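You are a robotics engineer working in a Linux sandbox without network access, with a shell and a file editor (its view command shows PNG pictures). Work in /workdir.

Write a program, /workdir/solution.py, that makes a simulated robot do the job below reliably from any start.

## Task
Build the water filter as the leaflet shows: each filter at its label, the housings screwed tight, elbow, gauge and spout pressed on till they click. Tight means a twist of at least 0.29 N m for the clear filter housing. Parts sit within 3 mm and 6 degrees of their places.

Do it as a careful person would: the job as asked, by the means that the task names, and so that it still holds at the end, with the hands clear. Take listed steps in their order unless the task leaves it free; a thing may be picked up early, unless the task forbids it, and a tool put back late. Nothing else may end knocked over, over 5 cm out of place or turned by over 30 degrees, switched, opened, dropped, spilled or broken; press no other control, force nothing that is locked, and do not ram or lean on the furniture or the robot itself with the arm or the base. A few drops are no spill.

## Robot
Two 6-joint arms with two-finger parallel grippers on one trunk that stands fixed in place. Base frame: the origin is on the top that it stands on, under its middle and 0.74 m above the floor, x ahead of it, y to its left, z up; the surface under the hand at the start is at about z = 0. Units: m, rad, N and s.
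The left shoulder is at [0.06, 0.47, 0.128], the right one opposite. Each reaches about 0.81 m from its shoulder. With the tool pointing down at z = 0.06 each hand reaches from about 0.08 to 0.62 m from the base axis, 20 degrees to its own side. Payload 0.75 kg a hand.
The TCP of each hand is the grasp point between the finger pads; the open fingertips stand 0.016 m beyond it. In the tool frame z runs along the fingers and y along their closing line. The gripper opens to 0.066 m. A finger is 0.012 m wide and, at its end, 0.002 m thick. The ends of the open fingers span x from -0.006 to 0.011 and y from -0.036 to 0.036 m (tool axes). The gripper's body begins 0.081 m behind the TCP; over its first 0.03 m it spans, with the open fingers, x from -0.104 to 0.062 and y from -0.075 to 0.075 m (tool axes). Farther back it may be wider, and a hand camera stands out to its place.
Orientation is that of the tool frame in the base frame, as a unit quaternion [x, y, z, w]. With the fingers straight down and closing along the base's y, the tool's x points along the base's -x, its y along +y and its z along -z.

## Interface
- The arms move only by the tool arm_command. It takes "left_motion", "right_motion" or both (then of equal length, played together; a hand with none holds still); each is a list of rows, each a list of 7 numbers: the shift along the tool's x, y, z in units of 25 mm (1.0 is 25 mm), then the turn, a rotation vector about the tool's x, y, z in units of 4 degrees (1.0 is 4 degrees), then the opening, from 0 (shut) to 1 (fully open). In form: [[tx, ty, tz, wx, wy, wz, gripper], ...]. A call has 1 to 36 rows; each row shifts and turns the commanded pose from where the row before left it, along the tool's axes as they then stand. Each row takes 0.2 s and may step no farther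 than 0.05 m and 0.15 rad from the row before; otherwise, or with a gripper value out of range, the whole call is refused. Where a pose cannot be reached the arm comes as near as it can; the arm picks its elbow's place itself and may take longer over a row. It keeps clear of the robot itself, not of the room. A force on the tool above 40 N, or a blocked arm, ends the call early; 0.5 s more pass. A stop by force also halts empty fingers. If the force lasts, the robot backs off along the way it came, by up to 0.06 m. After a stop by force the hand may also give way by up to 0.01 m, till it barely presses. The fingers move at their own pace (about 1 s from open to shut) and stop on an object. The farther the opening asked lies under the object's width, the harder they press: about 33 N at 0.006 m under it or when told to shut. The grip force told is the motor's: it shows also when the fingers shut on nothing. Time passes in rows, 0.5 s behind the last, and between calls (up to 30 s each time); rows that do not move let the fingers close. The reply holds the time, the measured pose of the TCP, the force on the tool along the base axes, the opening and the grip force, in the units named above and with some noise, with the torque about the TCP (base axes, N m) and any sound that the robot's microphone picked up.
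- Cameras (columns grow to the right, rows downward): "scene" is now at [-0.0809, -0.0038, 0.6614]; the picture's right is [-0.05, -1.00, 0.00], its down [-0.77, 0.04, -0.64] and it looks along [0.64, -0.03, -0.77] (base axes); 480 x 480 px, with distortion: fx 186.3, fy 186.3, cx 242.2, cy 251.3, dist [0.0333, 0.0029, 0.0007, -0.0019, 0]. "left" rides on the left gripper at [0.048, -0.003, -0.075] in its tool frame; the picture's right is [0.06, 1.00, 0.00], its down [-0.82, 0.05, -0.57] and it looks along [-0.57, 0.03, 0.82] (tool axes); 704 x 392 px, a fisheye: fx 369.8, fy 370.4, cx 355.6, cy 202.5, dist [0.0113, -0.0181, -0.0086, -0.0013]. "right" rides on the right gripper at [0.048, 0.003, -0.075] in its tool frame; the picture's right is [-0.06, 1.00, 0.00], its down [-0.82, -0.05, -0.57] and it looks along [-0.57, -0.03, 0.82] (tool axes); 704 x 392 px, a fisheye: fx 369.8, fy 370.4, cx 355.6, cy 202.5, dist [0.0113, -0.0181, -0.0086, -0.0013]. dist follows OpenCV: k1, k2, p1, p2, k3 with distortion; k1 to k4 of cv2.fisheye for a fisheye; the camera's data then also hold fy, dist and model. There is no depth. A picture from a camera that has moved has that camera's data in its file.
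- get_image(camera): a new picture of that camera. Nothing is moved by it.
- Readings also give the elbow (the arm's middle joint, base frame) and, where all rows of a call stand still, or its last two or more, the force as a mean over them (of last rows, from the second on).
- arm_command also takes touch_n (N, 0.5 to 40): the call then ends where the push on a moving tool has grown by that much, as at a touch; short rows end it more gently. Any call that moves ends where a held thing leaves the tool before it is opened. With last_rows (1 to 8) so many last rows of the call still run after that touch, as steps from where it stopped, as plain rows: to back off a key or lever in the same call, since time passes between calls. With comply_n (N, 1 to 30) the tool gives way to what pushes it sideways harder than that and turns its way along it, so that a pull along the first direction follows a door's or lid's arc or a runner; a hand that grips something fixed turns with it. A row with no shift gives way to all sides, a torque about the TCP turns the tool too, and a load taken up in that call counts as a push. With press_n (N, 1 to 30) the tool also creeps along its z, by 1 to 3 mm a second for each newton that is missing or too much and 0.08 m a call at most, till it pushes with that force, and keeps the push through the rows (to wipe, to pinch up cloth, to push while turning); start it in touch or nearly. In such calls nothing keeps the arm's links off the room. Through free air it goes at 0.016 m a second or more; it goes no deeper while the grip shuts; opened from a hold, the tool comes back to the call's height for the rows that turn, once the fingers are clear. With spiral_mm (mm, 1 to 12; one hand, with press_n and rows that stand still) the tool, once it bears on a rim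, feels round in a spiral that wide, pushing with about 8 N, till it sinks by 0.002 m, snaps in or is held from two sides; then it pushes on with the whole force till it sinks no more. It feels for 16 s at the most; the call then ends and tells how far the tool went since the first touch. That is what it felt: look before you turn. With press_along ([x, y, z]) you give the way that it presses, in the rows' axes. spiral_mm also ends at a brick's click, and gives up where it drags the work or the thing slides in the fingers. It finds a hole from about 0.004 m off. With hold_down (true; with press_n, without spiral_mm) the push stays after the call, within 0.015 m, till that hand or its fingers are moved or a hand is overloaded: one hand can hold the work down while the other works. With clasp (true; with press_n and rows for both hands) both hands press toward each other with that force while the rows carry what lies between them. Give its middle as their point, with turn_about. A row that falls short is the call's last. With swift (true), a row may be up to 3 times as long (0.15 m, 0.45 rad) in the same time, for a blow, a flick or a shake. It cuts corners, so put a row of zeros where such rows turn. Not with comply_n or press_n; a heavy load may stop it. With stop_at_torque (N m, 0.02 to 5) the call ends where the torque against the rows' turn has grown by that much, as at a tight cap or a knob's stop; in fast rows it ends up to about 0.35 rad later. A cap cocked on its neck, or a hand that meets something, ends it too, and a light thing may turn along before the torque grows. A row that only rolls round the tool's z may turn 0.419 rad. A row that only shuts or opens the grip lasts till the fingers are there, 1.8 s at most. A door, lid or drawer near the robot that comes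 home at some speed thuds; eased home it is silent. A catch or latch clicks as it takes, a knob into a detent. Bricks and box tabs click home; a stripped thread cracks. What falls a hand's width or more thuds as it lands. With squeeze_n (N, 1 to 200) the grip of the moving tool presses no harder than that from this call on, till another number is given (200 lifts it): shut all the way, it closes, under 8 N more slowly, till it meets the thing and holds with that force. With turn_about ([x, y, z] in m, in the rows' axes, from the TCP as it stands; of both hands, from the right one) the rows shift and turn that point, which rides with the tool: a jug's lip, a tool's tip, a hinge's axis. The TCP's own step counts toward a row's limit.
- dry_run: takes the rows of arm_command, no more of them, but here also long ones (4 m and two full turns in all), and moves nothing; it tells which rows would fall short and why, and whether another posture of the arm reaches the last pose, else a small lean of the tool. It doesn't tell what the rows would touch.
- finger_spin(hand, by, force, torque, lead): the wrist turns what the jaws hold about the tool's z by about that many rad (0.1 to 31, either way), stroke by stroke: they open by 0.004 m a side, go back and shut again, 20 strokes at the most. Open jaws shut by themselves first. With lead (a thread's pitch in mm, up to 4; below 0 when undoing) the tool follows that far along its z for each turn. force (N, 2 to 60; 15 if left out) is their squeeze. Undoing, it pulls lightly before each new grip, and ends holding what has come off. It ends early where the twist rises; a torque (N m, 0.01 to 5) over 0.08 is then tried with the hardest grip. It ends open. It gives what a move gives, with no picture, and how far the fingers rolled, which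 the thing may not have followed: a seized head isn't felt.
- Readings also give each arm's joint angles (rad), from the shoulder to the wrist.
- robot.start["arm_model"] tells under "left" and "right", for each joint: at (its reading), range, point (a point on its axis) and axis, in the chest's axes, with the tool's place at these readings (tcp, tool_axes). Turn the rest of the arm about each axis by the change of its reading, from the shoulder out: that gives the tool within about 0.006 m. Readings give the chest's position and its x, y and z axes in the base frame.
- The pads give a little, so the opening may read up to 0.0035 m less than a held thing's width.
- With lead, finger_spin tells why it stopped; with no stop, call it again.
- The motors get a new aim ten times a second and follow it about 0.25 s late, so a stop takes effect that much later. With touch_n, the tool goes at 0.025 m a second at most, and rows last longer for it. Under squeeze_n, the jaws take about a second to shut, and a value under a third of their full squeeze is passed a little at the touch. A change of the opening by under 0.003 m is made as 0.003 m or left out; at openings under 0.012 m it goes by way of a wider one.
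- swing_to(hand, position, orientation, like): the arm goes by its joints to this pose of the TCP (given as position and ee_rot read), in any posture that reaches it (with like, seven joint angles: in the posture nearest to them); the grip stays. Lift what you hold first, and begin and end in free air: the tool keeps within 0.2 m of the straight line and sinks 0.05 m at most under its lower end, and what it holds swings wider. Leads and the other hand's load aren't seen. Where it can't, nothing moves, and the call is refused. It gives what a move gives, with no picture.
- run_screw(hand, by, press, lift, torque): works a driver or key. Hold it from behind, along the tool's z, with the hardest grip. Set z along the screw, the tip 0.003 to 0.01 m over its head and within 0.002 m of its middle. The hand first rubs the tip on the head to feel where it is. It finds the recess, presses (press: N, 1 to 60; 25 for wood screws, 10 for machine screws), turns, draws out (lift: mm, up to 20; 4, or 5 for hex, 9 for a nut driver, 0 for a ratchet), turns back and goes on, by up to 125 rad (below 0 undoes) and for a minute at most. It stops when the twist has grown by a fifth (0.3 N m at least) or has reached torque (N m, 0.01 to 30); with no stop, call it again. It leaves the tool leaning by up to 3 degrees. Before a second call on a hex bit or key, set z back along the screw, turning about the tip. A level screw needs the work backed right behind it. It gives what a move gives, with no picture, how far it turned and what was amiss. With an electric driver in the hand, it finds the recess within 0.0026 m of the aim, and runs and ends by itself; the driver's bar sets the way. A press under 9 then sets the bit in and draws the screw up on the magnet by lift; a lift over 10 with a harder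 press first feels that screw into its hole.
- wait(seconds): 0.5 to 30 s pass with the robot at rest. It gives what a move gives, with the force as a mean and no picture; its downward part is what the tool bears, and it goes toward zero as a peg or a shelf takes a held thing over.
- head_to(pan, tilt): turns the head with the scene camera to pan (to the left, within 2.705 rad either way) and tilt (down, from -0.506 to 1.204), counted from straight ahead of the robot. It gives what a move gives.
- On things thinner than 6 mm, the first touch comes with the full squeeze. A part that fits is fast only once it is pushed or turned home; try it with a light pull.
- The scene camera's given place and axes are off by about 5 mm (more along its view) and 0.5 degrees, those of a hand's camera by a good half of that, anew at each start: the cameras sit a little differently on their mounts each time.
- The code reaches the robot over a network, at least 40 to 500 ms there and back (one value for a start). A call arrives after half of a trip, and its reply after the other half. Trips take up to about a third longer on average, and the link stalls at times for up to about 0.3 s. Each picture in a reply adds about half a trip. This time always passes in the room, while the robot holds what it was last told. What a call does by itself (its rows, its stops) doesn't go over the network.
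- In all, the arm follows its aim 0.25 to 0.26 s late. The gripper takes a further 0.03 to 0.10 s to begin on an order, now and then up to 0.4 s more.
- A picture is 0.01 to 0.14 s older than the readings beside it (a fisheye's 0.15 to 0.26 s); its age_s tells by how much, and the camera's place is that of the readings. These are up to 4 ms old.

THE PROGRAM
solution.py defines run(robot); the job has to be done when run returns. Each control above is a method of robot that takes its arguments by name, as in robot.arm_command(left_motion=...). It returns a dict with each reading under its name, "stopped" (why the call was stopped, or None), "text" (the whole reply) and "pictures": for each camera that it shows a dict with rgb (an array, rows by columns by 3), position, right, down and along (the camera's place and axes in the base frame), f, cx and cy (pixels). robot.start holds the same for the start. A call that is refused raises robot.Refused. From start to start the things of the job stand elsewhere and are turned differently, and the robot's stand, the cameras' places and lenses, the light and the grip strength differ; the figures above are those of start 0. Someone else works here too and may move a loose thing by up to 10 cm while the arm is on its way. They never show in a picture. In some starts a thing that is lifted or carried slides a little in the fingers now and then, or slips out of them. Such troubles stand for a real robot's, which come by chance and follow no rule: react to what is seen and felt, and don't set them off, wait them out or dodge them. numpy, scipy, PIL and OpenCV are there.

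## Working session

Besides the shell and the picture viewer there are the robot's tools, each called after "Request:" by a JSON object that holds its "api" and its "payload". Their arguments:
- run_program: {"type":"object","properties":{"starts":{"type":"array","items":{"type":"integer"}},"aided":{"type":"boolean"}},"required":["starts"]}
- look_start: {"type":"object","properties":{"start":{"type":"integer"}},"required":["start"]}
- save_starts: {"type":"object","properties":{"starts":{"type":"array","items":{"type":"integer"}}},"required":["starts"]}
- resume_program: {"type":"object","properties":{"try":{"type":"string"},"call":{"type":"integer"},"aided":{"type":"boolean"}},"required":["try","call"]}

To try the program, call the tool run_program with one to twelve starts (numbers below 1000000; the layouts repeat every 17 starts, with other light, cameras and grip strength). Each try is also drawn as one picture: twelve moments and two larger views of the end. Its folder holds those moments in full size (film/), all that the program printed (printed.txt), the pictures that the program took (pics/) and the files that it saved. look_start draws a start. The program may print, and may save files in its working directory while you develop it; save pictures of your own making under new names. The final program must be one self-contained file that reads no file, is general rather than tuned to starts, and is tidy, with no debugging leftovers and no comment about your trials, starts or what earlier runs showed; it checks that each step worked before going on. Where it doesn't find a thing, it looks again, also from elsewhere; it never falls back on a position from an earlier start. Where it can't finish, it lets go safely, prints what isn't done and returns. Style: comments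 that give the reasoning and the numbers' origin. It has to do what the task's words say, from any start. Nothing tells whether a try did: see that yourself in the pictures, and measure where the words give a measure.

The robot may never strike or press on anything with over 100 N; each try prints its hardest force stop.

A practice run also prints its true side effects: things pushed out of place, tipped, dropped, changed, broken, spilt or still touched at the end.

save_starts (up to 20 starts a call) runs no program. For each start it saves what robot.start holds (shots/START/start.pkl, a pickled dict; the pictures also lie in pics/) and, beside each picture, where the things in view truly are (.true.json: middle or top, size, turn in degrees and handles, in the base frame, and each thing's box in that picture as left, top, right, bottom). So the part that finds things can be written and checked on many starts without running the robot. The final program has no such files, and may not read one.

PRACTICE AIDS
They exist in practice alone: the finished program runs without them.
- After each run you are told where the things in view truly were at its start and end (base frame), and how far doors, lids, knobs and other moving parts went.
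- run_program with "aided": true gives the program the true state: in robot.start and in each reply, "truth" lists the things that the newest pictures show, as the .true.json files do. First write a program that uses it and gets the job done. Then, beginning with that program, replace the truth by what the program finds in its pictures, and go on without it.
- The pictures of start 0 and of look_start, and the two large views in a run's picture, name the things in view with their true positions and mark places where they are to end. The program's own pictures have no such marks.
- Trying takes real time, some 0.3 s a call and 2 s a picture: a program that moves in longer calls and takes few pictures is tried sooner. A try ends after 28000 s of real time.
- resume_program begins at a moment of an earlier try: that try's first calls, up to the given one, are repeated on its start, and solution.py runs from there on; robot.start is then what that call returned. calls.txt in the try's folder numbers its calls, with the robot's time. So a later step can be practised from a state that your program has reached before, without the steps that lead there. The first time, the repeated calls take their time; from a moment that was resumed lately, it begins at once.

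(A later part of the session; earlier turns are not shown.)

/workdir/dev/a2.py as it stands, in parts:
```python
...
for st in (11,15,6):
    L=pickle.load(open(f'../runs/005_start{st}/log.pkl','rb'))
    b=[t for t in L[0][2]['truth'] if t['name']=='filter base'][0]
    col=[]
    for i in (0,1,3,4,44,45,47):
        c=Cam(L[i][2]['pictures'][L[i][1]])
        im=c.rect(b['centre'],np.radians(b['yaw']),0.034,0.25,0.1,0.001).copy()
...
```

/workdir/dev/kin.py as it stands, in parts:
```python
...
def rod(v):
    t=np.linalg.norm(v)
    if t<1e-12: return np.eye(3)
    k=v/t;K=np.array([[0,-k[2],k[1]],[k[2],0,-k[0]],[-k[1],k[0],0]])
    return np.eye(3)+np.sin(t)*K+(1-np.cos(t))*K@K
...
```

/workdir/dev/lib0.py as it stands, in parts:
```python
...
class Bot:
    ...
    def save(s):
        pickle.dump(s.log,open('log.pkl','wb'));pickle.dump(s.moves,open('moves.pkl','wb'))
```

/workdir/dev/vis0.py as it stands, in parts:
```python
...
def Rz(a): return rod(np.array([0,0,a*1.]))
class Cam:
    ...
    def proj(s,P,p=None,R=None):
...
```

View /tmp/a.png

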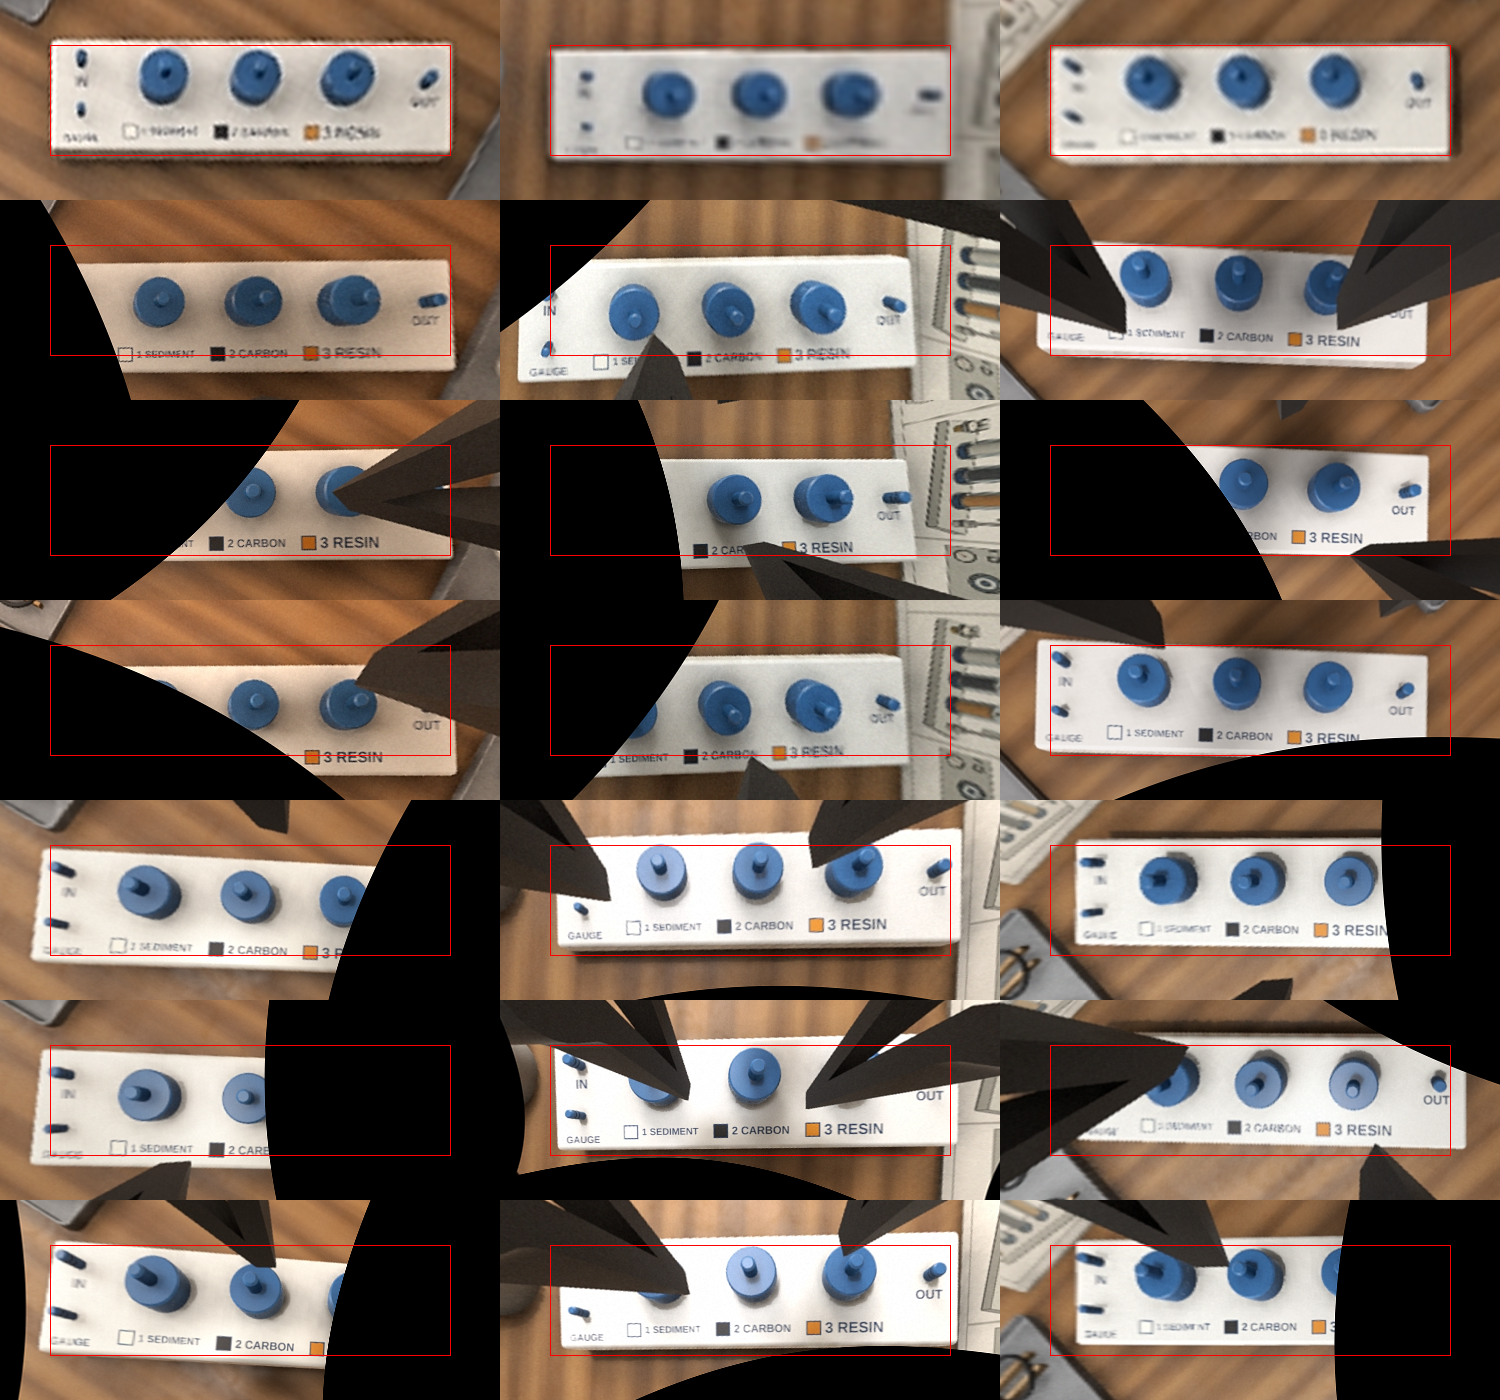

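```bash
cd /workdir/dev; cat > fit0.py <<'E'
from vis0 import *
def masks(rgb):
    f=cv2.GaussianBlur(rgb.astype(np.float32),(0,0),0.8)
    r,g,b=f[...,0],f[...,1],f[...,2]
    bl=(b-r)/(b+r+20)
    mx=f.max(-1)
    M={}
    M['blue']=np.clip((bl-0.05)/0.15,0,1)
    M['white']=np.clip((bl+0.3)/0.1,0,1)*np.clip((f.min(-1)-70)/30,0,1)*(1-M['blue'])
    M['orange']=np.clip((-bl-0.22)/0.1,0,1)*np.clip((r-70)/30,0,1)
    M['dark']=np.clip((120-mx)/30,0,1)
    M['wood']=np.clip((-bl-0.18)/0.1,0,1)*np.clip((r-60)/20,0,1)
    return f,M
def cyl(C,x,y,r,z0,z1,n,fr=None):
    """silhouette of upright cylinder: points, tangents (ccw seen from above)"""
    d=np.hypot(C[0]-x,C[1]-y);a0=np.arctan2(C[1]-y,C[0]-x)
    h=np.arccos(min(1,r/d))
    a=(np.arange(n)+.5)*2*np.pi/n-np.pi
    near=np.abs(a)<h if fr is None else fr
    P=np.c_[x+r*np.cos(a+a0),y+r*np.sin(a+a0),np.where(near,z0,z1)];T=np.c_[-np.sin(a+a0),np.cos(a+a0),0*a]
    zs=z0+(z1-z0)*np.array([.2,.4,.6,.8])
    for sg in(1,-1):
        P=np.vstack([P,np.c_[0*zs+x+r*np.cos(a0+sg*h),0*zs+y+r*np.sin(a0+sg*h),zs]]);T=np.vstack([T,np.tile([0,0,sg],(4,1))])
    ok=np.r_[np.ones(n,bool),np.full(8,d>1.5*r)]
    return P,T,ok,near
def poly(V,n):
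    V=np.array(V,float);W=np.roll(V,-1,0);t=(np.arange(n)+1)/(n+1)
    return (V[:,None]+(W-V)[:,None]*t[None,:,None]).reshape(-1,3),np.repeat((W-V)/np.linalg.norm(W-V,axis=1)[:,None],n,0)
G0=dict(s1=-85,s2=5,s3=95,sy=15,sr=24,sh=18,inx=-168,iny=32,gx=-168,gy=-18,ox=170,oy=20,nr=5,nh=16,q2=-30,q3=60,qy=-35,qs=7,qo=6.5,rho=2,L=200,W=55)
def model(G,C,fr=None):
    g={k:v/1000 for k,v in G.items()};PS=[];TS=[];K=[];OK=[];FR=[]
    for i,(x,y,r,h,n) in enumerate([(g['s1'],g['sy'],g['sr'],g['sh'],40),(g['s2'],g['sy'],g['sr'],g['sh'],40),(g['s3'],g['sy'],g['sr'],g['sh'],40),(g['inx'],g['iny'],g['nr'],g['nh'],12),(g['gx'],g['gy'],g['nr'],g['nh'],12),(g['ox'],g['oy'],g['nr'],g['nh'],12)]):
        P,T,ok,near=cyl(C,x,y,r,0,h,n,None if fr is None else fr[i]);PS.append(P);TS.append(T);OK.append(ok);K+=[0]*len(P);FR.append(near)
    for x,k,s in((g['q2'],1,g['qs']),(g['q3'],2,g['qo'])):
        y=g['qy'];P,T=poly([[x-s,y-s,0],[x+s,y-s,0],[x+s,y+s,0],[x-s,y+s,0]],4);PS.append(P);TS.append(T);OK.append(np.ones(16,bool));K+=[k]*16
    for n,half,ln,m in(((1,0),g['L'],.048,8),((-1,0),g['L'],.048,8),((0,1),g['W'],.19,30),((0,-1),g['W'],.19,30)):
        n=np.array([*n,0.]);t=np.array([-n[1],n[0],0]);rho=g['rho']
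        a=C@n-(half-rho);b=C[2]+rho
        nn=(n*b-np.array([0,0,1])*a)/np.hypot(a,b)
        P=n*(half-rho)+[0,0,-rho]+rho*nn+np.linspace(-ln,ln,m)[:,None]*t
        PS.append(P);TS.append(np.tile(t,(m,1)));OK.append(np.full(m,a<-0.005));K+=[3]*m
    return np.vstack(PS),np.vstack(TS),np.array(K),np.concatenate(OK),FR
KINDS=[('blue','white'),('dark','white'),('orange','white'),('white','wood')]
def samp(img,uv): return cv2.remap(img,uv[...,0].astype(np.float32),uv[...,1].astype(np.float32),cv2.INTER_LINEAR)
def search(f,M,uv,nrm,K,R):
    s=np.arange(-R-3,R+3.01,0.5)
    U=uv[:,None]+nrm[:,None]*s[None,:,None]
    tg=np.c_[-nrm[:,1],nrm[:,0]][:,None]
    I=(samp(f,U)+samp(f,U+tg)+samp(f,U-tg))/3
    I=I@np.array([.4,.45,.15])
    gr=np.abs(I[:,7:-5]-I[:,5:-7])
    sc=np.zeros_like(gr)
    for k,(a,b) in enumerate(KINDS):
        m=K==k
        if m.any(): sc[m]=samp(M[a],U[m])[:,:-12]*samp(M[b],U[m])[:,12:]
    tot=gr*sc;j=np.clip(tot.argmax(1),2,gr.shape[1]-3);i=np.arange(len(j))
    for _ in range(2): j=np.clip(j+np.stack([gr[i,j-1],gr[i,j],gr[i,j+1]]).argmax(0)-1,2,gr.shape[1]-3)
    a,b,c=gr[i,j-2],gr[i,j],gr[i,j+2]
    off=s[6:-6][j]+np.clip(0.5*(a-c)/np.minimum(a-2*b+c,-1e-6),-1,1)
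    return off,(sc[i,j]>0.4)&(b>4)&(b>=a)&(b>=c)
def measure(c,f,M,G,p,R,rad):
    P,T,K,ok,fr=model(G,p)
    uv=c.proj(P,p,R);t=c.proj(P+T*1e-4,p,R)-uv;t/=np.linalg.norm(t,axis=1)[:,None]+1e-12
    n=np.c_[-t[:,1],t[:,0]]
    ok=ok&(uv[:,0]>6)&(uv[:,0]<697)&(uv[:,1]>6)&(uv[:,1]<385)
    off,good=search(f,M,uv,n,K,rad)
    return P,uv+n*off[:,None],n,ok&good,fr,uv,ok
def refine(c,f,M,G,p,R,rads=(14,8,4,3)):
    for rad in rads:
        P,m,n,ok,fr,_,_=measure(c,f,M,G,p,R,rad)
        if ok.sum()<10: return p,R,0,9,None
        fun=lambda x:np.r_[((c.proj(P[ok],p+x[:3]/1000,rod(x[3:]/300)@R)-m[ok])*n[ok]).sum(1),x*0.05]
        r=least_squares(fun,np.zeros(6),loss='cauchy',f_scale=rad/6)
        p=p+r.x[:3]/1000;R=rod(r.x[3:]/300)@R
    e=r.fun[:-6]
    return p,R,(np.abs(e)<1).sum(),np.median(np.abs(e)),np.sqrt(np.diag(np.linalg.inv(r.jac.T@r.jac)))*0.5
def coarse(c,M,p,R):
    pts={'blue':[(x,15,14) for x in(-85,5,95)]+[(x+18*np.cos(a),15+18*np.sin(a),12) for x in(-85,5,95) for a in np.arange(6)]+[(-168,32,8),(-168,-18,8),(170,20,8)],
     'white':[(x,y,0) for x in np.arange(-190,191,20) for y in(-48,-22)]+[(x,y,0) for x in(-190,-140,-40,50,145,190) for y in(0,20,48)],'dark':[(-30,-35,0)]*4,'orange':[(60,-35,0)]*4}
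    best=None
    d=np.stack(np.meshgrid(np.arange(-42,43,3),np.arange(-42,43,3),[0]),-1).reshape(-1,3)/1000
    for a in np.radians([-6,-4,-2,0,2,4,6]):
        sc=0
        for k,P in pts.items():
            Q=(np.array(P)/1000@Rz(a).T)[None]+d[:,None]
            sc=sc+samp(M[k],c.proj(Q,p,R)).sum(1)*(3 if k=='blue' else 1)
        i=sc.argmax()
        if best is None or sc[i]>best[0]: best=(sc[i],a,d[i])
    _,a,d=best
    return Rz(-a)@(p-d),Rz(-a)@R
if __name__=='__main__':
    res=[]
    for st in (11,15,6):
        L=pickle.load(open(f'../runs/005_start{st}/log.pkl','rb'))
        b=[t for t in L[0][2]['truth'] if t['name']=='filter base'][0]
        B=Rz(np.radians(b['yaw']));o=np.array([*b['centre'][:2],0.034])
        for i in range(1,len(L)):
            c=Cam(L[i][2]['pictures'][L[i][1]]);f,M=masks(c.rgb)
            p,R=B.T@(c.p-o),B.T@c.R
            p,R=coarse(c,M,p,R)
            p,R,n,e,sd=refine(c,f,M,G0,p,R)
            res.append([st,i,p,R,n,e,sd])
    pickle.dump(res,open('res0.pkl','wb'))
    print([(r[4],round(r[5],2)) for r in res[:40]])
E
time python3 fit0.py | sed 's/np.int64//g; s/np.float64//g'
```

```text
[((129), (0.48)), ((125), (0.34)), ((59), (0.43)), ((74), (0.32)), ((89), (0.37)), ((102), (0.44)), ((82), (0.27)), ((86), (0.58)), ((71), (0.5)), ((39), (0.31)), ((60), (0.63)), ((75), (0.46)), ((63), (0.33)), ((100), (0.42)), ((101), (0.42)), ((72), (0.22)), ((82), (0.15)), ((64), (0.22)), ((89), (0.47)), ((79), (0.27)), ((89), (0.27)), ((75), (0.29)), ((109), (0.33)), ((126), (0.55)), ((86), (0.18)), ((114), (0.41)), ((82), (0.17)), ((94), (0.43)), ((64), (0.46)), ((61), (0.31)), ((65), (0.38)), ((57), (0.52)), ((61), (0.32)), ((59), (0.33)), ((63), (0.41)), ((61), (0.41)), ((61), (0.49)), ((64), (0.38)), ((76), (0.35)), ((61), (0.44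))]
real	0m20.719s
user	0m20.690s
sys	0m0.200s
```

```bash
cd /workdir/dev; cat > fit1.py <<'E'
from fit0 import *
res=pickle.load(open('res0.pkl','rb'))
LL={st:pickle.load(open(f'../runs/005_start{st}/log.pkl','rb')) for st in(11,15,6)}
G=dict(G0);keys=[k for k in G if k not in('L','W')]
for it in range(6):
    H=np.zeros((len(keys),)*2);bb=np.zeros(len(keys));tot=[]
    for r in res:
        st,i,p,R,n,e,sd=r
        l=LL[st][i];c=Cam(l[2]['pictures'][l[1]]);f,M=masks(c.rgb)
        if l[0]=='ret' and it<5: continue
        p,R,n,e,sd=refine(c,f,M,G,p,R,(8,4,3) if it<3 or it==5 else (3,));r[2:]=p,R,n,e,sd
        if n<40 or l[0]=='ret': continue
        P,m,nn,ok,fr,_,_=measure(c,f,M,G,p,R,8 if it<2 else 3)
        def fun(x,G): return ((c.proj(model(G,p,fr)[0][ok],p+x[:3]/1000,rod(x[3:]/300)@R)-m[ok])*nn[ok]).sum(1)
        e0=fun(np.zeros(6),G);w=1/np.sqrt(1+(e0/(2 if it<2 else 0.6))**2)
        A=np.array([(fun(np.eye(6)[k]*.01,G)-e0)/.01 for k in range(6)]).T*w[:,None]
        B=np.array([(fun(np.zeros(6),{**G,k:G[k]+.01})-e0)/.01 for k in keys]).T*w[:,None]
        Pm=np.eye(len(e0))-A@np.linalg.solve(A.T@A+1e-4*np.eye(6),A.T)
        H+=B.T@Pm@B;bb+=B.T@Pm@(e0*w);tot.append((n,e))
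    d=-np.linalg.solve(H+np.eye(len(keys))*0.5,bb)
    for k,x in zip(keys,d):G[k]=round(float(G[k]+x),3)
    print(it,np.mean(tot,0),G)
pickle.dump((G,res),open('res1.pkl','wb'))
ims=[]
for r in res[0:240:30]:
    st,i,p,R,n,e,sd=r
    l=LL[st][i];c=Cam(l[2]['pictures'][l[1]]);f,M=masks(c.rgb)
    P,m,nn,ok,fr,uv,vis=measure(c,f,M,G,p,R,3)
    im=c.rgb.copy()
    for u,o in zip(uv[vis],ok[vis]): im[int(round(u[1])),int(round(u[0]))]=(0,255,0) if o else (255,0,0)
    ims.append(im);print(n,e,sd)
Image.fromarray(np.vstack([np.hstack(ims[i:i+2]) for i in range(0,8,2)])).save('/tmp/a.png')
E
time python3 fit1.py
```

```text
0 [89.3908  0.4697] {'s1': -88.766, 's2': 1.342, 's3': 91.241, 'sy': 12.724, 'sr': 23.201, 'sh': 15.662, 'inx': -169.027, 'iny': 30.637, 'gx': -169.064, 'gy': -19.356, 'ox': 169.808, 'oy': 13.595, 'nr': 4.578, 'nh': 13.589, 'q2': -30.063, 'q3': 59.68, 'qy': -36.314, 'qs': 6.952, 'qo': 7.198, 'rho': 6.515, 'L': 200, 'W': 55}
1 [156.2069   0.2036] {'s1': -89.446, 's2': 0.558, 's3': 90.438, 'sy': 12.009, 'sr': 23.125, 'sh': 15.981, 'inx': -169.825, 'iny': 30.129, 'gx': -169.78, 'gy': -20.008, 'ox': 169.872, 'oy': 12.476, 'nr': 4.767, 'nh': 13.704, 'q2': -30.517, 'q3': 59.354, 'qy': -37.056, 'qs': 6.963, 'qo': 7.299, 'rho': 5.68, 'L': 200, 'W': 55}
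2 [159.5172   0.1469] {'s1': -89.575, 's2': 0.42, 's3': 90.33, 'sy': 11.971, 'sr': 23.142, 'sh': 15.943, 'inx': -169.958, 'iny': 30.111, 'gx': -169.882, 'gy': -20.104, 'ox': 169.592, 'oy': 12.531, 'nr': 4.769, 'nh': 13.757, 'q2': -30.645, 'q3': 59.24, 'qy': -37.1, 'qs': 6.96, 'qo': 7.317, 'rho': 5.589, 'L': 200, 'W': 55}
3 [159.7241   0.151 ] {'s1': -89.614, 's2': 0.381, 's3': 90.301, 'sy': 11.962, 'sr': 23.147, 'sh': 15.931, 'inx': -169.986, 'iny': 30.106, 'gx': -169.929, 'gy': -20.192, 'ox': 169.448, 'oy': 12.586, 'nr': 4.754, 'nh': 13.798, 'q2': -30.682, 'q3': 59.208, 'qy': -37.113, 'qs': 6.96, 'qo': 7.322, 'rho': 5.56, 'L': 200, 'W': 55}
4 [159.8678   0.1437] {'s1': -89.633, 's2': 0.364, 's3': 90.289, 'sy': 11.958, 'sr': 23.149, 'sh': 15.929, 'inx': -169.993, 'iny': 30.1, 'gx': -169.969, 'gy': -20.306, 'ox': 169.38, 'oy': 12.633, 'nr': 4.736, 'nh': 13.834, 'q2': -30.7, 'q3': 59.193, 'qy': -37.118, 'qs': 6.96, 'qo': 7.324, 'rho': 5.545, 'L': 200, 'W': 55}
5 [160.2644   0.1434] {'s1': -89.641, 's2': 0.359, 's3': 90.287, 'sy': 11.955, 'sr': 23.151, 'sh': 15.93, 'inx': -169.993, 'iny': 30.094, 'gx': -170.002, 'gy': -20.444, 'ox': 169.365, 'oy': 12.671, 'nr': 4.725, 'nh': 13.867, 'q2': -30.706, 'q3': 59.189, 'qy': -37.123, 'qs': 6.961, 'qo': 7.325, 'rho': 5.536, 'L': 200, 'W': 55}
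231 0.11248343154739573 [0.4224 1.0534 0.491  1.0501 0.4688 0.1875]
149 0.1322400521333062 [0.2051 0.5623 0.2684 0.8642 0.3765 0.1558]
220 0.13372164826238953 [0.4542 1.1303 0.5897 1.1245 0.5255 0.1896]
163 0.16423718312604982 [0.4478 0.6872 0.3107 0.9069 0.5155 0.2478]
177 0.18957346037647194 [0.3643 0.3738 0.3279 0.5933 0.3435 0.2851]
110 0.18261016186127726 [0.5138 0.9039 0.3434 1.292  0.6544 0.3786]
144 0.15662332871740173 [0.3309 0.7389 0.4959 1.0475 0.5169 0.262 ]
162 0.17235006036120482 [0.3136 0.8995 0.7099 1.1289 0.5409 0.2436]
real	1m9.658s
user	1m19.994s
sys	0m0.760s
```

View /tmp/a.png

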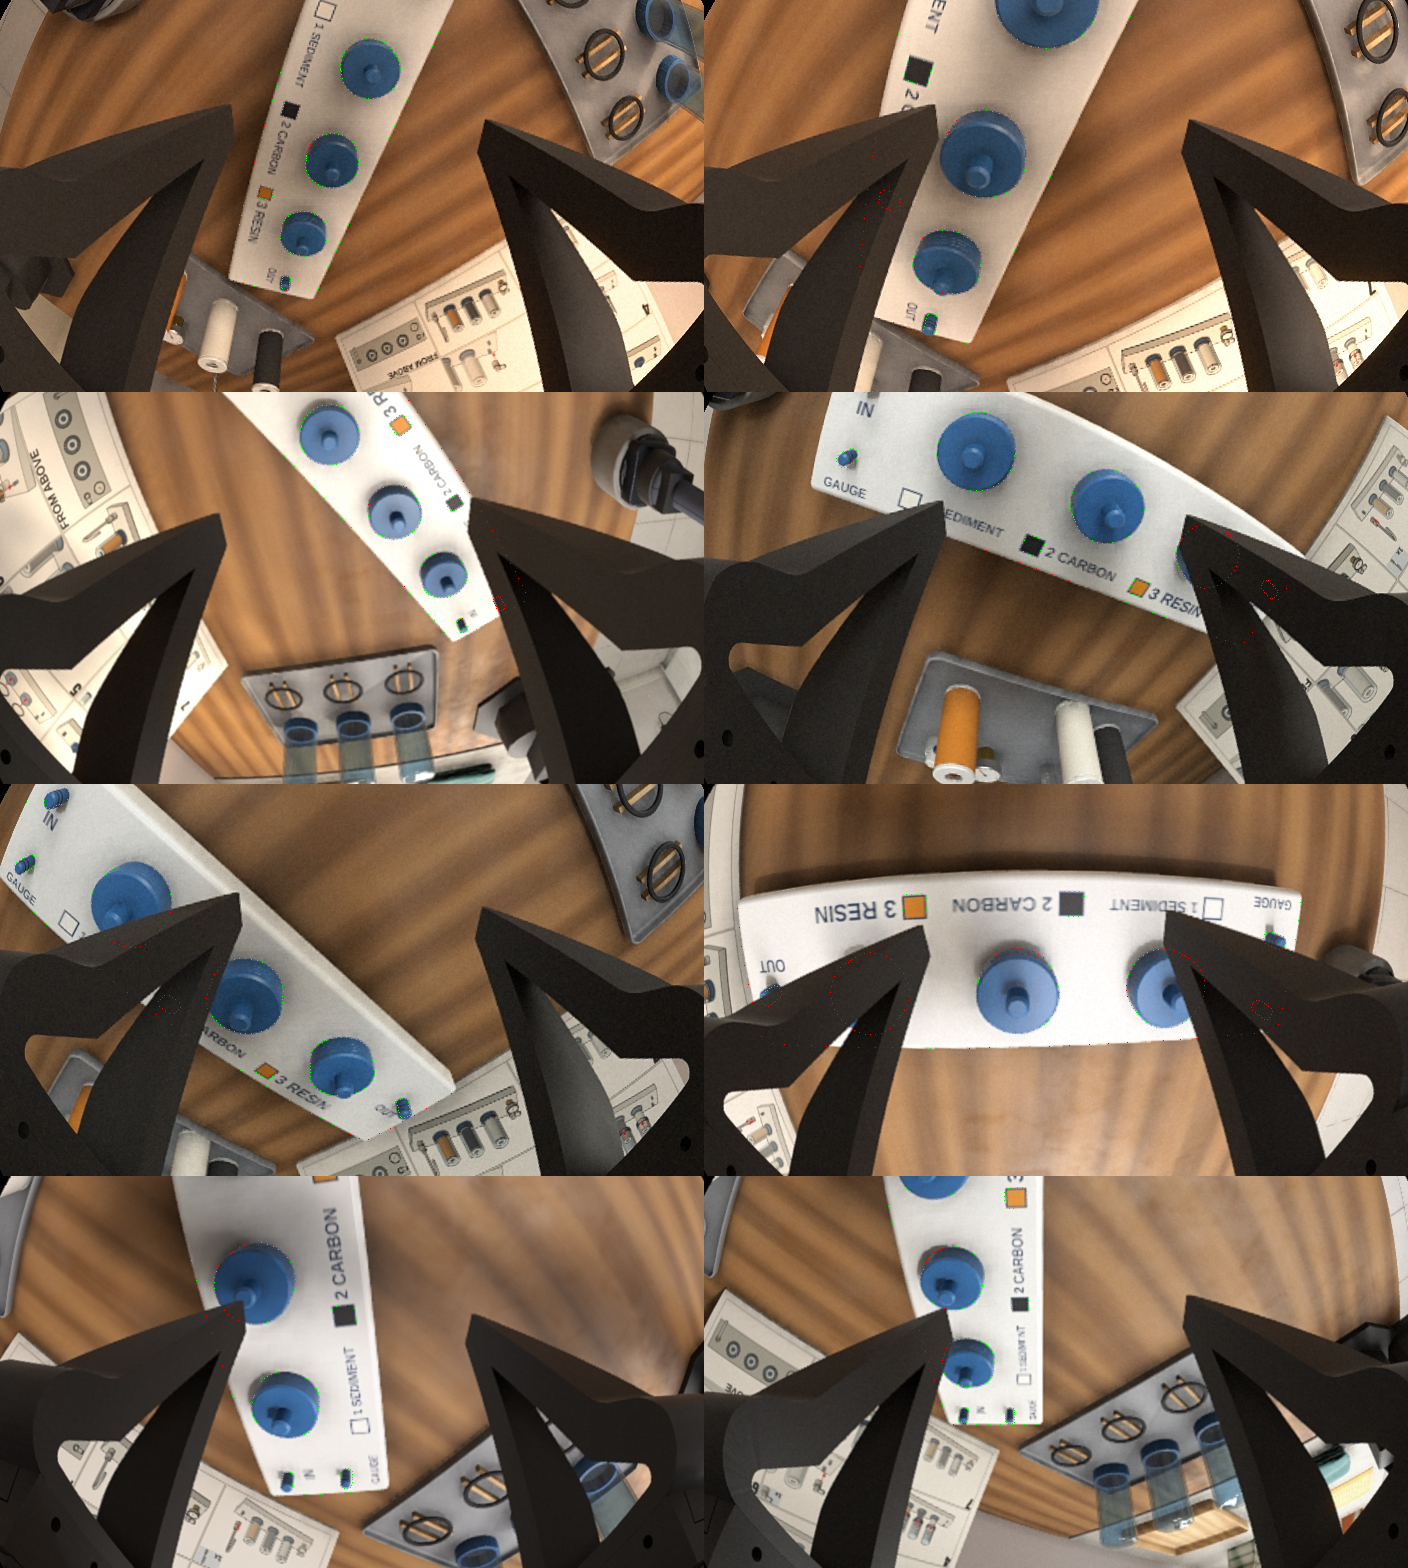

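```bash
cd /workdir/dev; cat > a3.py <<'E'
from fit0 import *
G,res=pickle.load(open('res1.pkl','rb'))
LL={st:pickle.load(open(f'../runs/005_start{st}/log.pkl','rb')) for st in(11,15,6)}
data={}
for st,i,p,R,n,e,sd in res:
    l=LL[st][i];h=l[1];c=Cam(l[2]['pictures'][h])
    b=[t for t in LL[st][0][2]['truth'] if t['name']=='filter base'][0]
    B=Rz(np.radians(b['yaw']));o=np.array([*b['centre'][:2],0.036])
    if n<60 or e>0.3: continue
    pt,Rt=B@p+o,B@R
    r=l[3];pm=np.array(r[h+'_position']);Rm=Rot.from_quat(r[h+'_ee_rot']).as_matrix()
    data.setdefault((st,h),[]).append(dict(i=i,name=l[0],q=np.array(r[h+'_joint angles'])[J],pm=pm,Rm=Rm,pc=c.p,Rc=c.R,pt=pt,Rt=Rt,sd=sd,F=r[h+'_wrist_force']))
pickle.dump(data,open('cal.pkl','wb'))
for k in [(11,'left'),(15,'right')]:
    print(k)
    for d in data[k]:
        D=d['Rt']@d['Rc'].T;tcp=d['pt']+D@(d['pm']-d['pc'])
        print(d['i'],d['name'],np.round(d['q'],2),np.round((tcp-d['pm'])*1000,1),np.round(np.degrees(rv(D)),2))
for k in data:
    E=[]
    for d in data[k]:
        D=d['Rt']@d['Rc'].T;tcp=d['pt']+D@(d['pm']-d['pc']);E.append(np.r_[(tcp-d['pm'])*1000,np.degrees(rv(D))])
    print(k,np.round(np.mean(E,0),1),np.round(np.std(E,0),1))
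E
python3 a3.py
```

```text
(11, 'left')
1  [ 1.23  0.11  1.32 -0.    1.72  0.48] [11.  -3.5 -3. ] [ 1.84 -1.58 -0.38]
2  [1.19 0.41 0.98 0.08 1.72 1.16] [11.4  0.7 -4.9] [ 1.89 -1.66 -0.4 ]
3  [ 1.19  0.51  1.   -0.    1.62 -0.68] [ 2.7 -4.4 -2.7] [ 1.48 -1.33 -0.61]
4  [ 1.18  0.41  0.88 -0.08  1.83  1.1 ] [12.4  0.7 -1.8] [ 2.1  -1.26 -0.02]
5  [ 1.18  0.24  1.51 -0.    1.4   0.52] [10.4 -2.8 -3.8] [ 1.87 -1.61 -1.06]
6  [ 1.22 -0.01  1.55 -0.13  1.45  0.5 ] [11.3 -3.5 -1.6] [ 1.89 -1.69 -0.48]
7  [ 1.16  0.39  1.16 -0.01  1.6   1.37] [11.4  2.7 -3.8] [ 2.05 -1.6  -0.69]
8  [ 1.28  0.49  0.91 -0.19  1.92 -0.6 ] [ 3.7 -4.8 -3.7] [ 1.54 -1.41 -0.22]
9  [ 1.01  0.45  1.27 -0.01  1.41 -0.69] [ 3.  -5.2 -3.7] [ 2.08 -1.13 -1.13]
10  [1.05 0.43 1.39 0.04 1.27 1.37] [10.   3.3 -4.5] [ 2.29 -1.54 -1.32]
11  [ 1.22  0.41  1.27 -0.    1.48  1.42] [11.8  2.7 -3.6] [ 1.98 -1.6  -1.  ]
12  [ 1.32  0.02  1.43 -0.22  1.57  0.79] [12.4 -2.9  0.2] [ 1.85 -1.84 -0.19]
13  [ 1.13  0.67  0.78 -0.01  1.69 -0.03] [ 6.9 -4.8 -4. ] [ 1.83 -1.51 -0.41]
14  [ 1.17 -0.03  1.77  0.06  1.16  0.04] [ 7.7 -5.3 -3.5] [ 1.78 -1.64 -1.04]
15  [ 1.11  0.45  0.92 -0.    1.76 -0.03] [ 7.5 -4.7 -4.1] [ 1.83 -1.38 -0.28]
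16  [ 1.26  0.35  1.44 -0.14  1.32  1.96] [10.8  4.9 -2. ] [ 2.07 -1.67 -1.04]
17  [ 1.18  0.52  1.14 -0.    1.48  0.99] [11.3 -0.1 -3.9] [ 1.96 -1.63 -0.88]
18  [1.13 0.46 1.22 0.12 1.41 0.18] [ 7.9 -4.2 -5.2] [ 1.84 -1.6  -1.04]
19  [ 0.98  0.43  1.08  0.    1.66 -0.35] [ 5.  -4.8 -4.1] [ 2.02 -1.26 -0.57]
20  [ 1.07  0.51  1.15  0.02  1.58 -0.96] [ 1.  -3.9 -4. ] [ 1.93 -1.19 -0.95]
21  [ 1.18  0.37  1.28 -0.    1.52  1.78] [10.7  5.5 -3.6] [ 1.96 -1.36 -0.93]
22  [ 1.16  0.55  0.99 -0.04  1.81 -0.72] [ 2.7 -3.9 -4.2] [ 1.6  -1.2  -0.59]
23  [ 1.08  0.33  1.02 -0.    1.81 -0.03] [ 8.  -4.2 -3.8] [ 1.78 -1.17 -0.22]
24  [ 1.21 -0.    1.46 -0.    1.61  0.48] [11.4 -3.3 -2.8] [ 1.79 -1.47 -0.43]
25  [ 1.15  0.58  0.92 -0.    1.65  1.13] [11.3  1.1 -3.9] [ 2.03 -1.54 -0.56]
26  [1.31 0.36 1.02 0.03 1.69 1.27] [12.7  0.2 -4.3] [ 1.71 -1.77 -0.31]
27  [ 1.08  0.56  1.   -0.    1.59  1.76] [ 8.9  5.5 -3.6] [ 2.35 -1.47 -0.73]
28  [1.22 0.42 1.02 0.13 1.69 1.36] [11.8  2.1 -5.4] [ 1.77 -1.52 -0.6 ]
29  [1.1  0.31 1.44 0.   1.41 0.4 ] [ 9.2 -2.7 -3.8] [ 2.11 -1.58 -1.06]
30 ret [ 1.1   0.31  1.44 -0.    1.41  0.39] [ 9.  -2.9 -3.3] [ 2.14 -1.62 -1.04]
31 ret [ 1.1   0.28  1.45 -0.    1.41  0.4 ] [ 9.2 -2.6 -3.2] [ 2.12 -1.6  -1.01]
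32 ret [ 1.1   0.28  1.46 -0.    1.4   0.4 ] [ 9.5 -2.7 -3.2] [ 2.13 -1.57 -1.04]
33 ret [ 1.1   0.31  1.43 -0.    1.42  0.4 ] [ 9.1 -2.9 -3.5] [ 2.1  -1.58 -1.02]
34 ret [ 1.1   0.3   1.44 -0.    1.42  0.4 ] [ 9.4 -2.7 -3.6] [ 2.08 -1.56 -1.01]
35 ret [ 1.1   0.3   1.45 -0.    1.41  0.4 ] [ 9.1 -3.  -3.4] [ 2.19 -1.65 -1.04]
36 ret [ 1.1   0.31  1.43 -0.    1.42  0.4 ] [ 9.1 -2.8 -3.7] [ 2.1  -1.59 -1.03]
37 ret [1.09 0.28 1.45 0.   1.41 0.4 ] [ 9.1 -3.  -3.5] [ 2.14 -1.62 -1.  ]
38 ret [1.09 0.31 1.43 0.   1.42 0.39] [ 9.  -2.5 -3.9] [ 2.24 -1.5  -1.04]
39 ret [ 1.1   0.28  1.44 -0.    1.41  0.4 ] [ 9.2 -2.9 -3.5] [ 2.14 -1.57 -1.02]
40 ret [ 1.1   0.28  1.44 -0.    1.41  0.4 ] [ 9.2 -2.8 -3.6] [ 2.12 -1.59 -1.01]
41 ret [ 1.1   0.29  1.44 -0.    1.41  0.4 ] [ 9.3 -2.9 -3.2] [ 2.12 -1.59 -1.01]
(15, 'right')
42  [ 1.1   0.49  1.17 -0.    1.48 -1.1 ] [ 1.5 -6.8 -0.4] [-1.91  1.38 -0.44]
43  [ 1.28  0.15  1.42 -0.18  1.49  1.6 ] [ 9.  -0.2 -0.4] [-1.24  0.88 -0.69]
44  [ 1.09  0.25  1.23 -0.    1.66 -0.68] [ 0.6 -4.  -0.3] [-1.73  1.4  -0.47]
45  [ 1.14  0.61  1.04 -0.12  1.64 -0.38] [ 1.4 -4.7 -0.4] [-1.37  1.33 -0.79]
46  [ 1.06  0.59  0.97 -0.    1.62  0.91] [ 4.6 -0.3 -1.3] [-0.93  1.1  -0.49]
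47  [ 1.01  0.53  0.99  0.01  1.64 -0.85] [ 0.3 -5.  -0.4] [-1.62  1.47 -0.48]
48  [ 1.12  0.43  1.02 -0.    1.7   0.08] [ 1.7 -1.  -0.8] [-1.55  1.31 -0.39]
49  [1.02 0.24 1.42 0.13 1.48 0.87] [4.3 1.4 0.6] [-1.42  1.28 -0.25]
50  [ 1.04  0.26  1.28  0.    1.6  -0.33] [ 0.4 -2.6 -0.6] [-1.39  1.49 -0.42]
51  [ 1.19  0.28  1.52 -0.02  1.08 -0.53] [ 1.9 -4.2 -2.8] [-1.66  1.37 -0.44]
52  [ 1.07  0.53  1.12 -0.    1.49  0.33] [ 2.4 -0.8 -0.9] [-1.15  1.35 -0.43]
53  [ 1.2   0.16  1.3  -0.08  1.57  0.39] [ 3.3 -0.4 -1.1] [-1.4   1.29 -0.41]
54  [ 1.04  0.58  0.98 -0.01  1.58  1.53] [ 7.  -0.4 -1. ] [-0.99  0.75 -0.45]
55  [ 1.02  0.58  1.04 -0.02  1.54  1.67] [ 8.2 -1.1 -1.2] [-1.07  0.96 -0.55]
56  [ 1.1   0.45  1.24 -0.    1.47  0.88] [ 4.6 -0.1 -0.8] [-0.98  1.16 -0.48]
57  [ 0.74 -0.03  1.49  0.24  1.6  -0.82] [-0.6 -4.2 -1.9] [-0.43  2.02  0.19]
58  [ 1.02  0.5   1.2  -0.    1.44 -0.23] [ 0.6 -2.7 -1.2] [-1.12  1.5  -0.47]
59  [ 1.18  0.2   1.42 -0.23  1.37  0.44] [ 3.7 -0.7 -2.3] [-1.24  1.13 -0.7 ]
60  [ 0.95  0.44  1.22 -0.    1.47 -1.31] [ 0.7 -6.6 -0.6] [-1.57  1.48 -0.48]
61  [ 1.01  0.32  1.11  0.08  1.69 -0.66] [ 0.6 -4.6 -0.7] [-1.28  1.6  -0.26]
62  [ 1.13  0.36  1.2  -0.    1.58 -0.5 ] [ 1.  -4.5 -0.7] [-1.48  1.42 -0.51]
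63  [ 1.07  0.17  1.31  0.05  1.48 -0.46] [ 0.6 -2.3 -1.4] [-1.61  1.58 -0.23]
64  [ 0.94  0.54  1.02  0.    1.58 -0.6 ] [-0.2 -3.6 -1. ] [-1.21  1.59 -0.46]
65  [ 1.38  0.49  0.86 -0.19  1.93  1.9 ] [ 9.8 -1.6 -0. ] [-1.19  0.38 -0.67]
66  [ 1.    0.35  1.02 -0.    1.77 -1.14] [ 1.  -5.4 -0.3] [-1.7   1.6  -0.37]
67  [ 1.16  0.29  1.39 -0.04  1.37  1.25] [ 6.5  0.  -1. ] [-1.02  0.95 -0.54]
68  [ 0.99  0.44  0.97 -0.    1.72  0.09] [ 1.4  0.7 -0.5] [-1.59  1.51 -0.37]
69  [ 1.08  0.62  0.9  -0.07  1.87 -0.64] [ 1.4 -5.4  1.1] [-1.51  1.74 -0.38]
70  [1.1  0.3  1.45 0.   1.4  0.39] [ 2.6 -1.  -0.8] [-1.06  1.33 -0.42]
71 ret [1.1  0.3  1.45 0.   1.4  0.39] [ 2.6 -0.9 -0.9] [-1.07  1.34 -0.41]
72 ret [ 1.1   0.27  1.47 -0.    1.39  0.4 ] [ 2.9 -1.1 -1. ] [-1.01  1.33 -0.39]
73 ret [ 1.1   0.3   1.44 -0.    1.41  0.4 ] [ 2.4 -1.1 -0.6] [-1.12  1.31 -0.43]
74 ret [ 1.1   0.28  1.45 -0.    1.4   0.4 ] [ 2.7 -0.7 -0.9] [-1.2   1.33 -0.43]
75 ret [ 1.1   0.28  1.44 -0.    1.41  0.4 ] [ 2.7 -0.8 -0.9] [-1.11  1.26 -0.44]
76 ret [ 1.1   0.29  1.46 -0.    1.4   0.4 ] [ 2.7 -0.9 -1. ] [-1.11  1.34 -0.39]
77 ret [ 1.1   0.27  1.46 -0.    1.4   0.4 ] [ 2.8 -0.8 -0.8] [-1.08  1.33 -0.39]
78 ret [ 1.1   0.3   1.45 -0.01  1.4   0.4 ] [ 2.6 -0.9 -0.8] [-1.14  1.3  -0.43]
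79 ret [ 1.1   0.3   1.45 -0.    1.41  0.39] [ 2.6 -1.1 -0.8] [-1.09  1.31 -0.42]
80 ret [ 1.1   0.27  1.47 -0.01  1.39  0.4 ] [ 2.8 -0.9 -0.6] [-1.18  1.34 -0.43]
81 ret [ 1.1   0.28  1.46 -0.    1.4   0.39] [ 2.6 -0.9 -0.9] [-1.08  1.32 -0.39]
82 ret [ 1.1   0.28  1.46 -0.    1.4   0.4 ] [ 2.6 -1.1 -0.8] [-1.04  1.33 -0.42]
(11, 'left') [ 8.9 -1.8 -3.5  2.  -1.5 -0.8] [2.9 3.  0.9 0.2 0.2 0.3]
(11, 'right') [ 2.7 11.5 -4.2 -1.  -4.6  2.5] [3.9 1.9 1.2 0.4 0.1 0.6]
(15, 'left') [12.   1.7  0.1  4.3 -3.  -1.1] [3.1 1.1 1.5 0.3 0.3 0.7]
(15, 'right') [ 2.7 -2.  -0.8 -1.3  1.3 -0.4] [2.4 2.  0.6 0.3 0.3 0.1]
(6, 'left') [-6.1 -1.1  6.3 -2.3  1.3  1.6] [1.3 1.3 0.6 0.1 0.3 0.3]
(6, 'right') [-4.8  8.4 -1.3  1.5 -1.9 -0. ] [1.3 1.2 0.7 0.3 0.1 0.2]
```

```bash
cd /workdir/dev; cat > a4.py <<'E'
from fit0 import *
data=pickle.load(open('cal.pkl','rb'))
def grav(k,q):
    p,R,Jm,P,A=k.fk(q,True)
    ms=[(1,(P[1]*0.3+P[2]*0.7),0.8),(2,(P[2]+P[4])/2,0.8),(5,p+R@[0.0,0,-0.11],0.8)]
    t=np.zeros(6)
    for last,c,m in ms:
        for j in range(last+1): t[j]+=A[j]@np.cross(c-P[j],[0,0,-9.81*m])
    return t
for key,D in data.items():
    st,h=key;d0=pickle.load(open(f'../shots/{st}/start.pkl','rb'));k=Kin(d0['arm_model'][h])
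    D=[d for d in D if d['name']!='ret']
    for d in D:
        d['g']=grav(k,d['q']);d['fk']=k.fk(d['q'])
    def pred(x,d):
        g=d['g'];dq=x[:6]/1000+np.r_[0,x[12]*g[1],x[13]*g[2],x[14]*g[3],x[15]*g[4],0]/1000+np.r_[0,0,0,x[22]*np.tanh(g[3]/.03),x[23]*np.tanh(g[4]/.03),0]/1000
        p1,R1=k.fk(d['q']+dq);p0,R0=d['fk']
        pc=p1+R1@(R0.T@(d['pc']-p0)+x[6:9]/1000);Rc=R1@rod(x[9:12]/1000)@R0.T@d['Rc']
        W=rod(x[19:22]/1000);o=k.pt[0]
        return W@(pc-o)+o+x[16:19]/1000,W@Rc
    def resid(x):
        out=[]
        for d in D:
            pc,Rc=pred(x,d);Dm=d['Rt']@Rc.T;pt=d['pm'].copy();pt[2]=0.04
            out.append(np.r_[(d['pt']+Dm@(pt-pc)-pt)*1000,rv(Dm)*1000])
        return np.array(out)
    for nm,pr in(('off+cam',[40]*6+[4]*3+[6]*3+[1e-3]*4+[.5,.5,2,1e-3,1e-3,6]+[1e-3]*2),('sag',[40]*6+[4]*3+[6]*3+[10,10,30,30]+[.5,.5,2,1e-3,1e-3,6]+[1e-3]*2),('play',[40]*6+[4]*3+[6]*3+[10,10,30,30]+[.5,.5,2,1e-3,1e-3,6]+[10]*2),('root',[40]*6+[4]*3+[6]*3+[10,10,30,30]+[10,10,10,20,20,20]+[10]*2)):
        pr=np.array(pr)
        r=least_squares(lambda y:np.r_[(resid(y*pr)/[.3,.3,.3,2,2,1]).ravel(),y],np.zeros(24),loss='soft_l1')
        x=r.x*pr
        print(key,nm,np.round(resid(x).std(0),2),' '.join('%.1f'%v for v in x))
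E
python3 a4.py
```

```text
(11, 'left') off+cam [0.14 0.21 0.39 1.54 2.02 0.75] 4.5 4.9 -2.2 -36.0 18.7 -7.7 -6.5 -0.0 3.2 -1.4 -3.1 0.4 -0.0 0.0 -0.0 0.0 1.3 -3.5 0.7 -0.0 0.0 -0.1 -0.0 0.0
(11, 'left') sag [0.15 0.22 0.39 1.53 2.01 0.74] 4.4 7.7 -5.2 -36.0 18.9 -7.8 -6.5 -0.0 3.3 -1.3 -3.1 0.4 -0.2 0.4 -1.3 1.9 1.2 -3.1 1.0 -0.0 0.0 -0.1 0.0 -0.0
(11, 'left') play [0.14 0.22 0.39 1.53 1.98 0.75] 4.5 8.0 -5.3 -36.0 18.9 -7.7 -6.5 -0.0 3.4 -1.3 -3.1 0.4 -0.2 0.4 -5.5 4.1 1.2 -3.1 1.1 -0.0 0.0 -0.1 0.4 -0.2
(11, 'left') root [0.15 0.19 0.4  1.44 1.64 0.71] 4.1 -11.2 2.9 -36.7 19.3 -7.3 -6.4 -0.0 3.4 -1.2 -3.8 0.4 0.1 -1.0 -7.9 4.4 1.3 -3.4 0.6 12.1 6.3 -1.0 0.6 -0.2
(11, 'right') off+cam [0.23 0.18 0.33 1.34 1.75 0.68] 29.3 10.6 -4.4 -79.1 -25.0 -8.0 -6.3 3.2 3.0 1.6 0.3 -0.7 0.0 -0.0 0.0 -0.0 -2.0 0.8 2.1 -0.0 -0.0 0.5 0.0 -0.0
(11, 'right') sag [0.23 0.18 0.34 1.3  1.79 0.68] 29.4 9.4 -6.2 -79.2 -25.1 -8.0 -6.3 3.2 2.5 1.4 0.4 -0.7 0.1 0.6 -1.6 -3.4 -1.9 0.9 1.6 -0.0 -0.0 0.5 0.0 0.0
(11, 'right') play [0.23 0.18 0.34 1.32 1.79 0.68] 29.5 9.4 -6.2 -79.2 -25.0 -7.8 -6.4 3.2 2.5 1.4 0.3 -0.7 0.1 0.6 -4.1 -6.8 -1.8 0.9 1.6 -0.0 -0.0 0.5 0.3 0.3
(11, 'right') root [0.13 0.18 0.26 1.32 1.33 0.69] 22.3 -3.0 0.8 -76.8 -24.7 -10.8 -6.2 3.0 2.0 0.9 -0.3 -0.5 0.0 -0.7 -7.2 -5.6 -2.4 1.4 0.6 -11.2 1.3 5.0 0.1 0.4
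(15, 'left') off+cam [0.16 0.3  0.46 1.77 1.82 1.35] 20.4 6.0 -3.4 -77.5 41.7 0.2 -4.0 -1.3 0.5 -5.1 -1.9 0.0 0.0 -0.0 0.0 0.0 8.3 -4.4 1.8 -0.0 0.0 -0.4 0.0 0.0
(15, 'left') sag [0.17 0.28 0.45 1.79 1.82 1.34] 20.5 1.8 2.9 -77.4 41.3 0.2 -4.0 -1.3 1.2 -5.1 -1.9 0.0 0.3 -1.3 3.0 5.5 8.5 -4.8 2.2 -0.0 0.0 -0.4 0.0 0.0
(15, 'left') play [0.17 0.27 0.45 1.78 1.81 1.33] 20.4 1.5 2.4 -77.4 41.2 0.2 -4.0 -1.3 1.2 -5.1 -1.9 0.0 0.4 -1.1 0.3 3.0 8.5 -4.8 2.3 -0.0 0.0 -0.4 0.3 0.2
(15, 'left') root [0.2  0.23 0.41 1.75 1.73 1.3 ] 17.5 -11.3 3.0 -78.4 41.3 0.9 -3.8 -1.3 1.4 -5.3 -2.8 0.1 0.6 -0.1 2.4 -1.5 8.8 -5.3 2.0 6.2 4.9 -4.1 0.3 0.4
(15, 'right') off+cam [0.14 0.17 0.45 3.47 1.73 1.1 ] -3.3 3.9 -1.6 4.5 29.0 4.5 -0.4 3.9 2.6 -7.2 0.3 -0.1 -0.0 0.0 -0.0 0.0 7.2 0.7 3.2 0.0 0.0 -0.1 -0.0 0.0
(15, 'right') sag [0.13 0.2  0.47 3.4  1.79 1.08] -3.3 7.0 -11.3 4.6 29.7 4.3 -0.4 3.9 2.3 -7.2 0.4 -0.1 -0.1 1.9 -6.5 0.6 6.8 0.3 3.0 0.0 0.0 -0.1 0.0 0.0
(15, 'right') play [0.13 0.2  0.47 3.4  1.78 1.08] -3.3 7.1 -11.1 4.6 29.6 4.4 -0.4 3.9 2.3 -7.2 0.4 -0.1 -0.1 1.9 -7.2 -0.4 6.9 0.2 3.0 0.0 0.0 -0.1 0.1 0.1
(15, 'right') root [0.12 0.16 0.47 3.41 1.8  1.09] -1.8 5.0 -8.8 4.8 28.9 5.6 -0.3 4.0 3.3 -7.1 0.4 -0.1 0.1 2.0 -2.0 1.8 7.7 0.5 4.0 1.0 -0.7 -0.4 0.2 0.2
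(6, 'left') off+cam [0.18 0.16 0.28 1.98 1.9  1.01] -10.0 -6.5 -1.7 37.9 -20.7 17.9 2.2 -0.7 -3.5 -2.0 1.8 -0.5 0.0 -0.0 0.0 -0.0 -4.0 2.8 -0.9 -0.0 0.0 0.2 0.0 -0.0
(6, 'left') sag [0.18 0.16 0.27 2.11 1.89 1.  ] -10.2 -12.7 10.7 37.9 -21.2 17.7 2.3 -0.7 -2.5 -2.1 1.7 -0.4 0.4 -2.5 6.9 3.0 -3.7 2.1 -0.3 -0.0 0.0 0.2 0.0 -0.0
(6, 'left') play [0.16 0.16 0.27 2.15 1.84 1.  ] -9.5 -12.3 11.2 37.9 -21.4 18.3 2.3 -0.7 -2.4 -2.1 1.7 -0.5 0.4 -2.6 -0.6 7.3 -3.5 2.3 -0.1 -0.0 0.0 0.2 0.9 -0.4
(6, 'left') root [0.15 0.12 0.25 2.05 1.81 0.9 ] -8.8 -6.8 0.2 35.9 -20.9 17.1 2.2 -0.7 -3.2 -2.4 1.9 -0.3 -0.0 -0.7 -4.2 2.3 -5.0 2.6 -0.5 -0.4 3.0 2.2 0.7 -0.1
(6, 'right') off+cam [0.39 0.22 0.32 1.87 2.3  1.04] 2.6 6.3 -0.3 -11.4 -41.8 2.6 -0.4 -1.0 -1.0 7.4 -4.7 0.2 -0.0 -0.0 0.0 -0.0 -10.7 1.4 -0.0 -0.0 -0.0 0.1 0.0 -0.0
(6, 'right') sag [0.38 0.22 0.29 1.76 2.23 1.05] 2.8 17.5 0.2 -11.5 -41.7 2.8 -0.4 -1.0 -0.8 7.3 -4.8 0.2 -0.8 -1.5 -0.9 4.4 -11.1 0.4 1.1 -0.0 -0.0 0.1 0.0 -0.0
(6, 'right') play [0.37 0.22 0.29 1.75 2.27 1.04] 3.0 17.2 1.2 -11.5 -41.6 3.1 -0.4 -1.0 -0.8 7.4 -4.8 0.2 -0.8 -1.8 -7.2 6.4 -11.0 0.3 1.0 -0.0 -0.0 0.1 0.8 -0.2
(6, 'right') root [0.16 0.15 0.21 1.49 1.68 0.74] 2.0 25.3 21.3 -6.2 -42.2 2.7 -0.4 -1.3 1.3 5.5 -4.6 0.3 -0.4 -7.4 4.4 17.6 -9.9 0.2 3.1 6.6 -12.4 0.5 0.5 -0.3
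```

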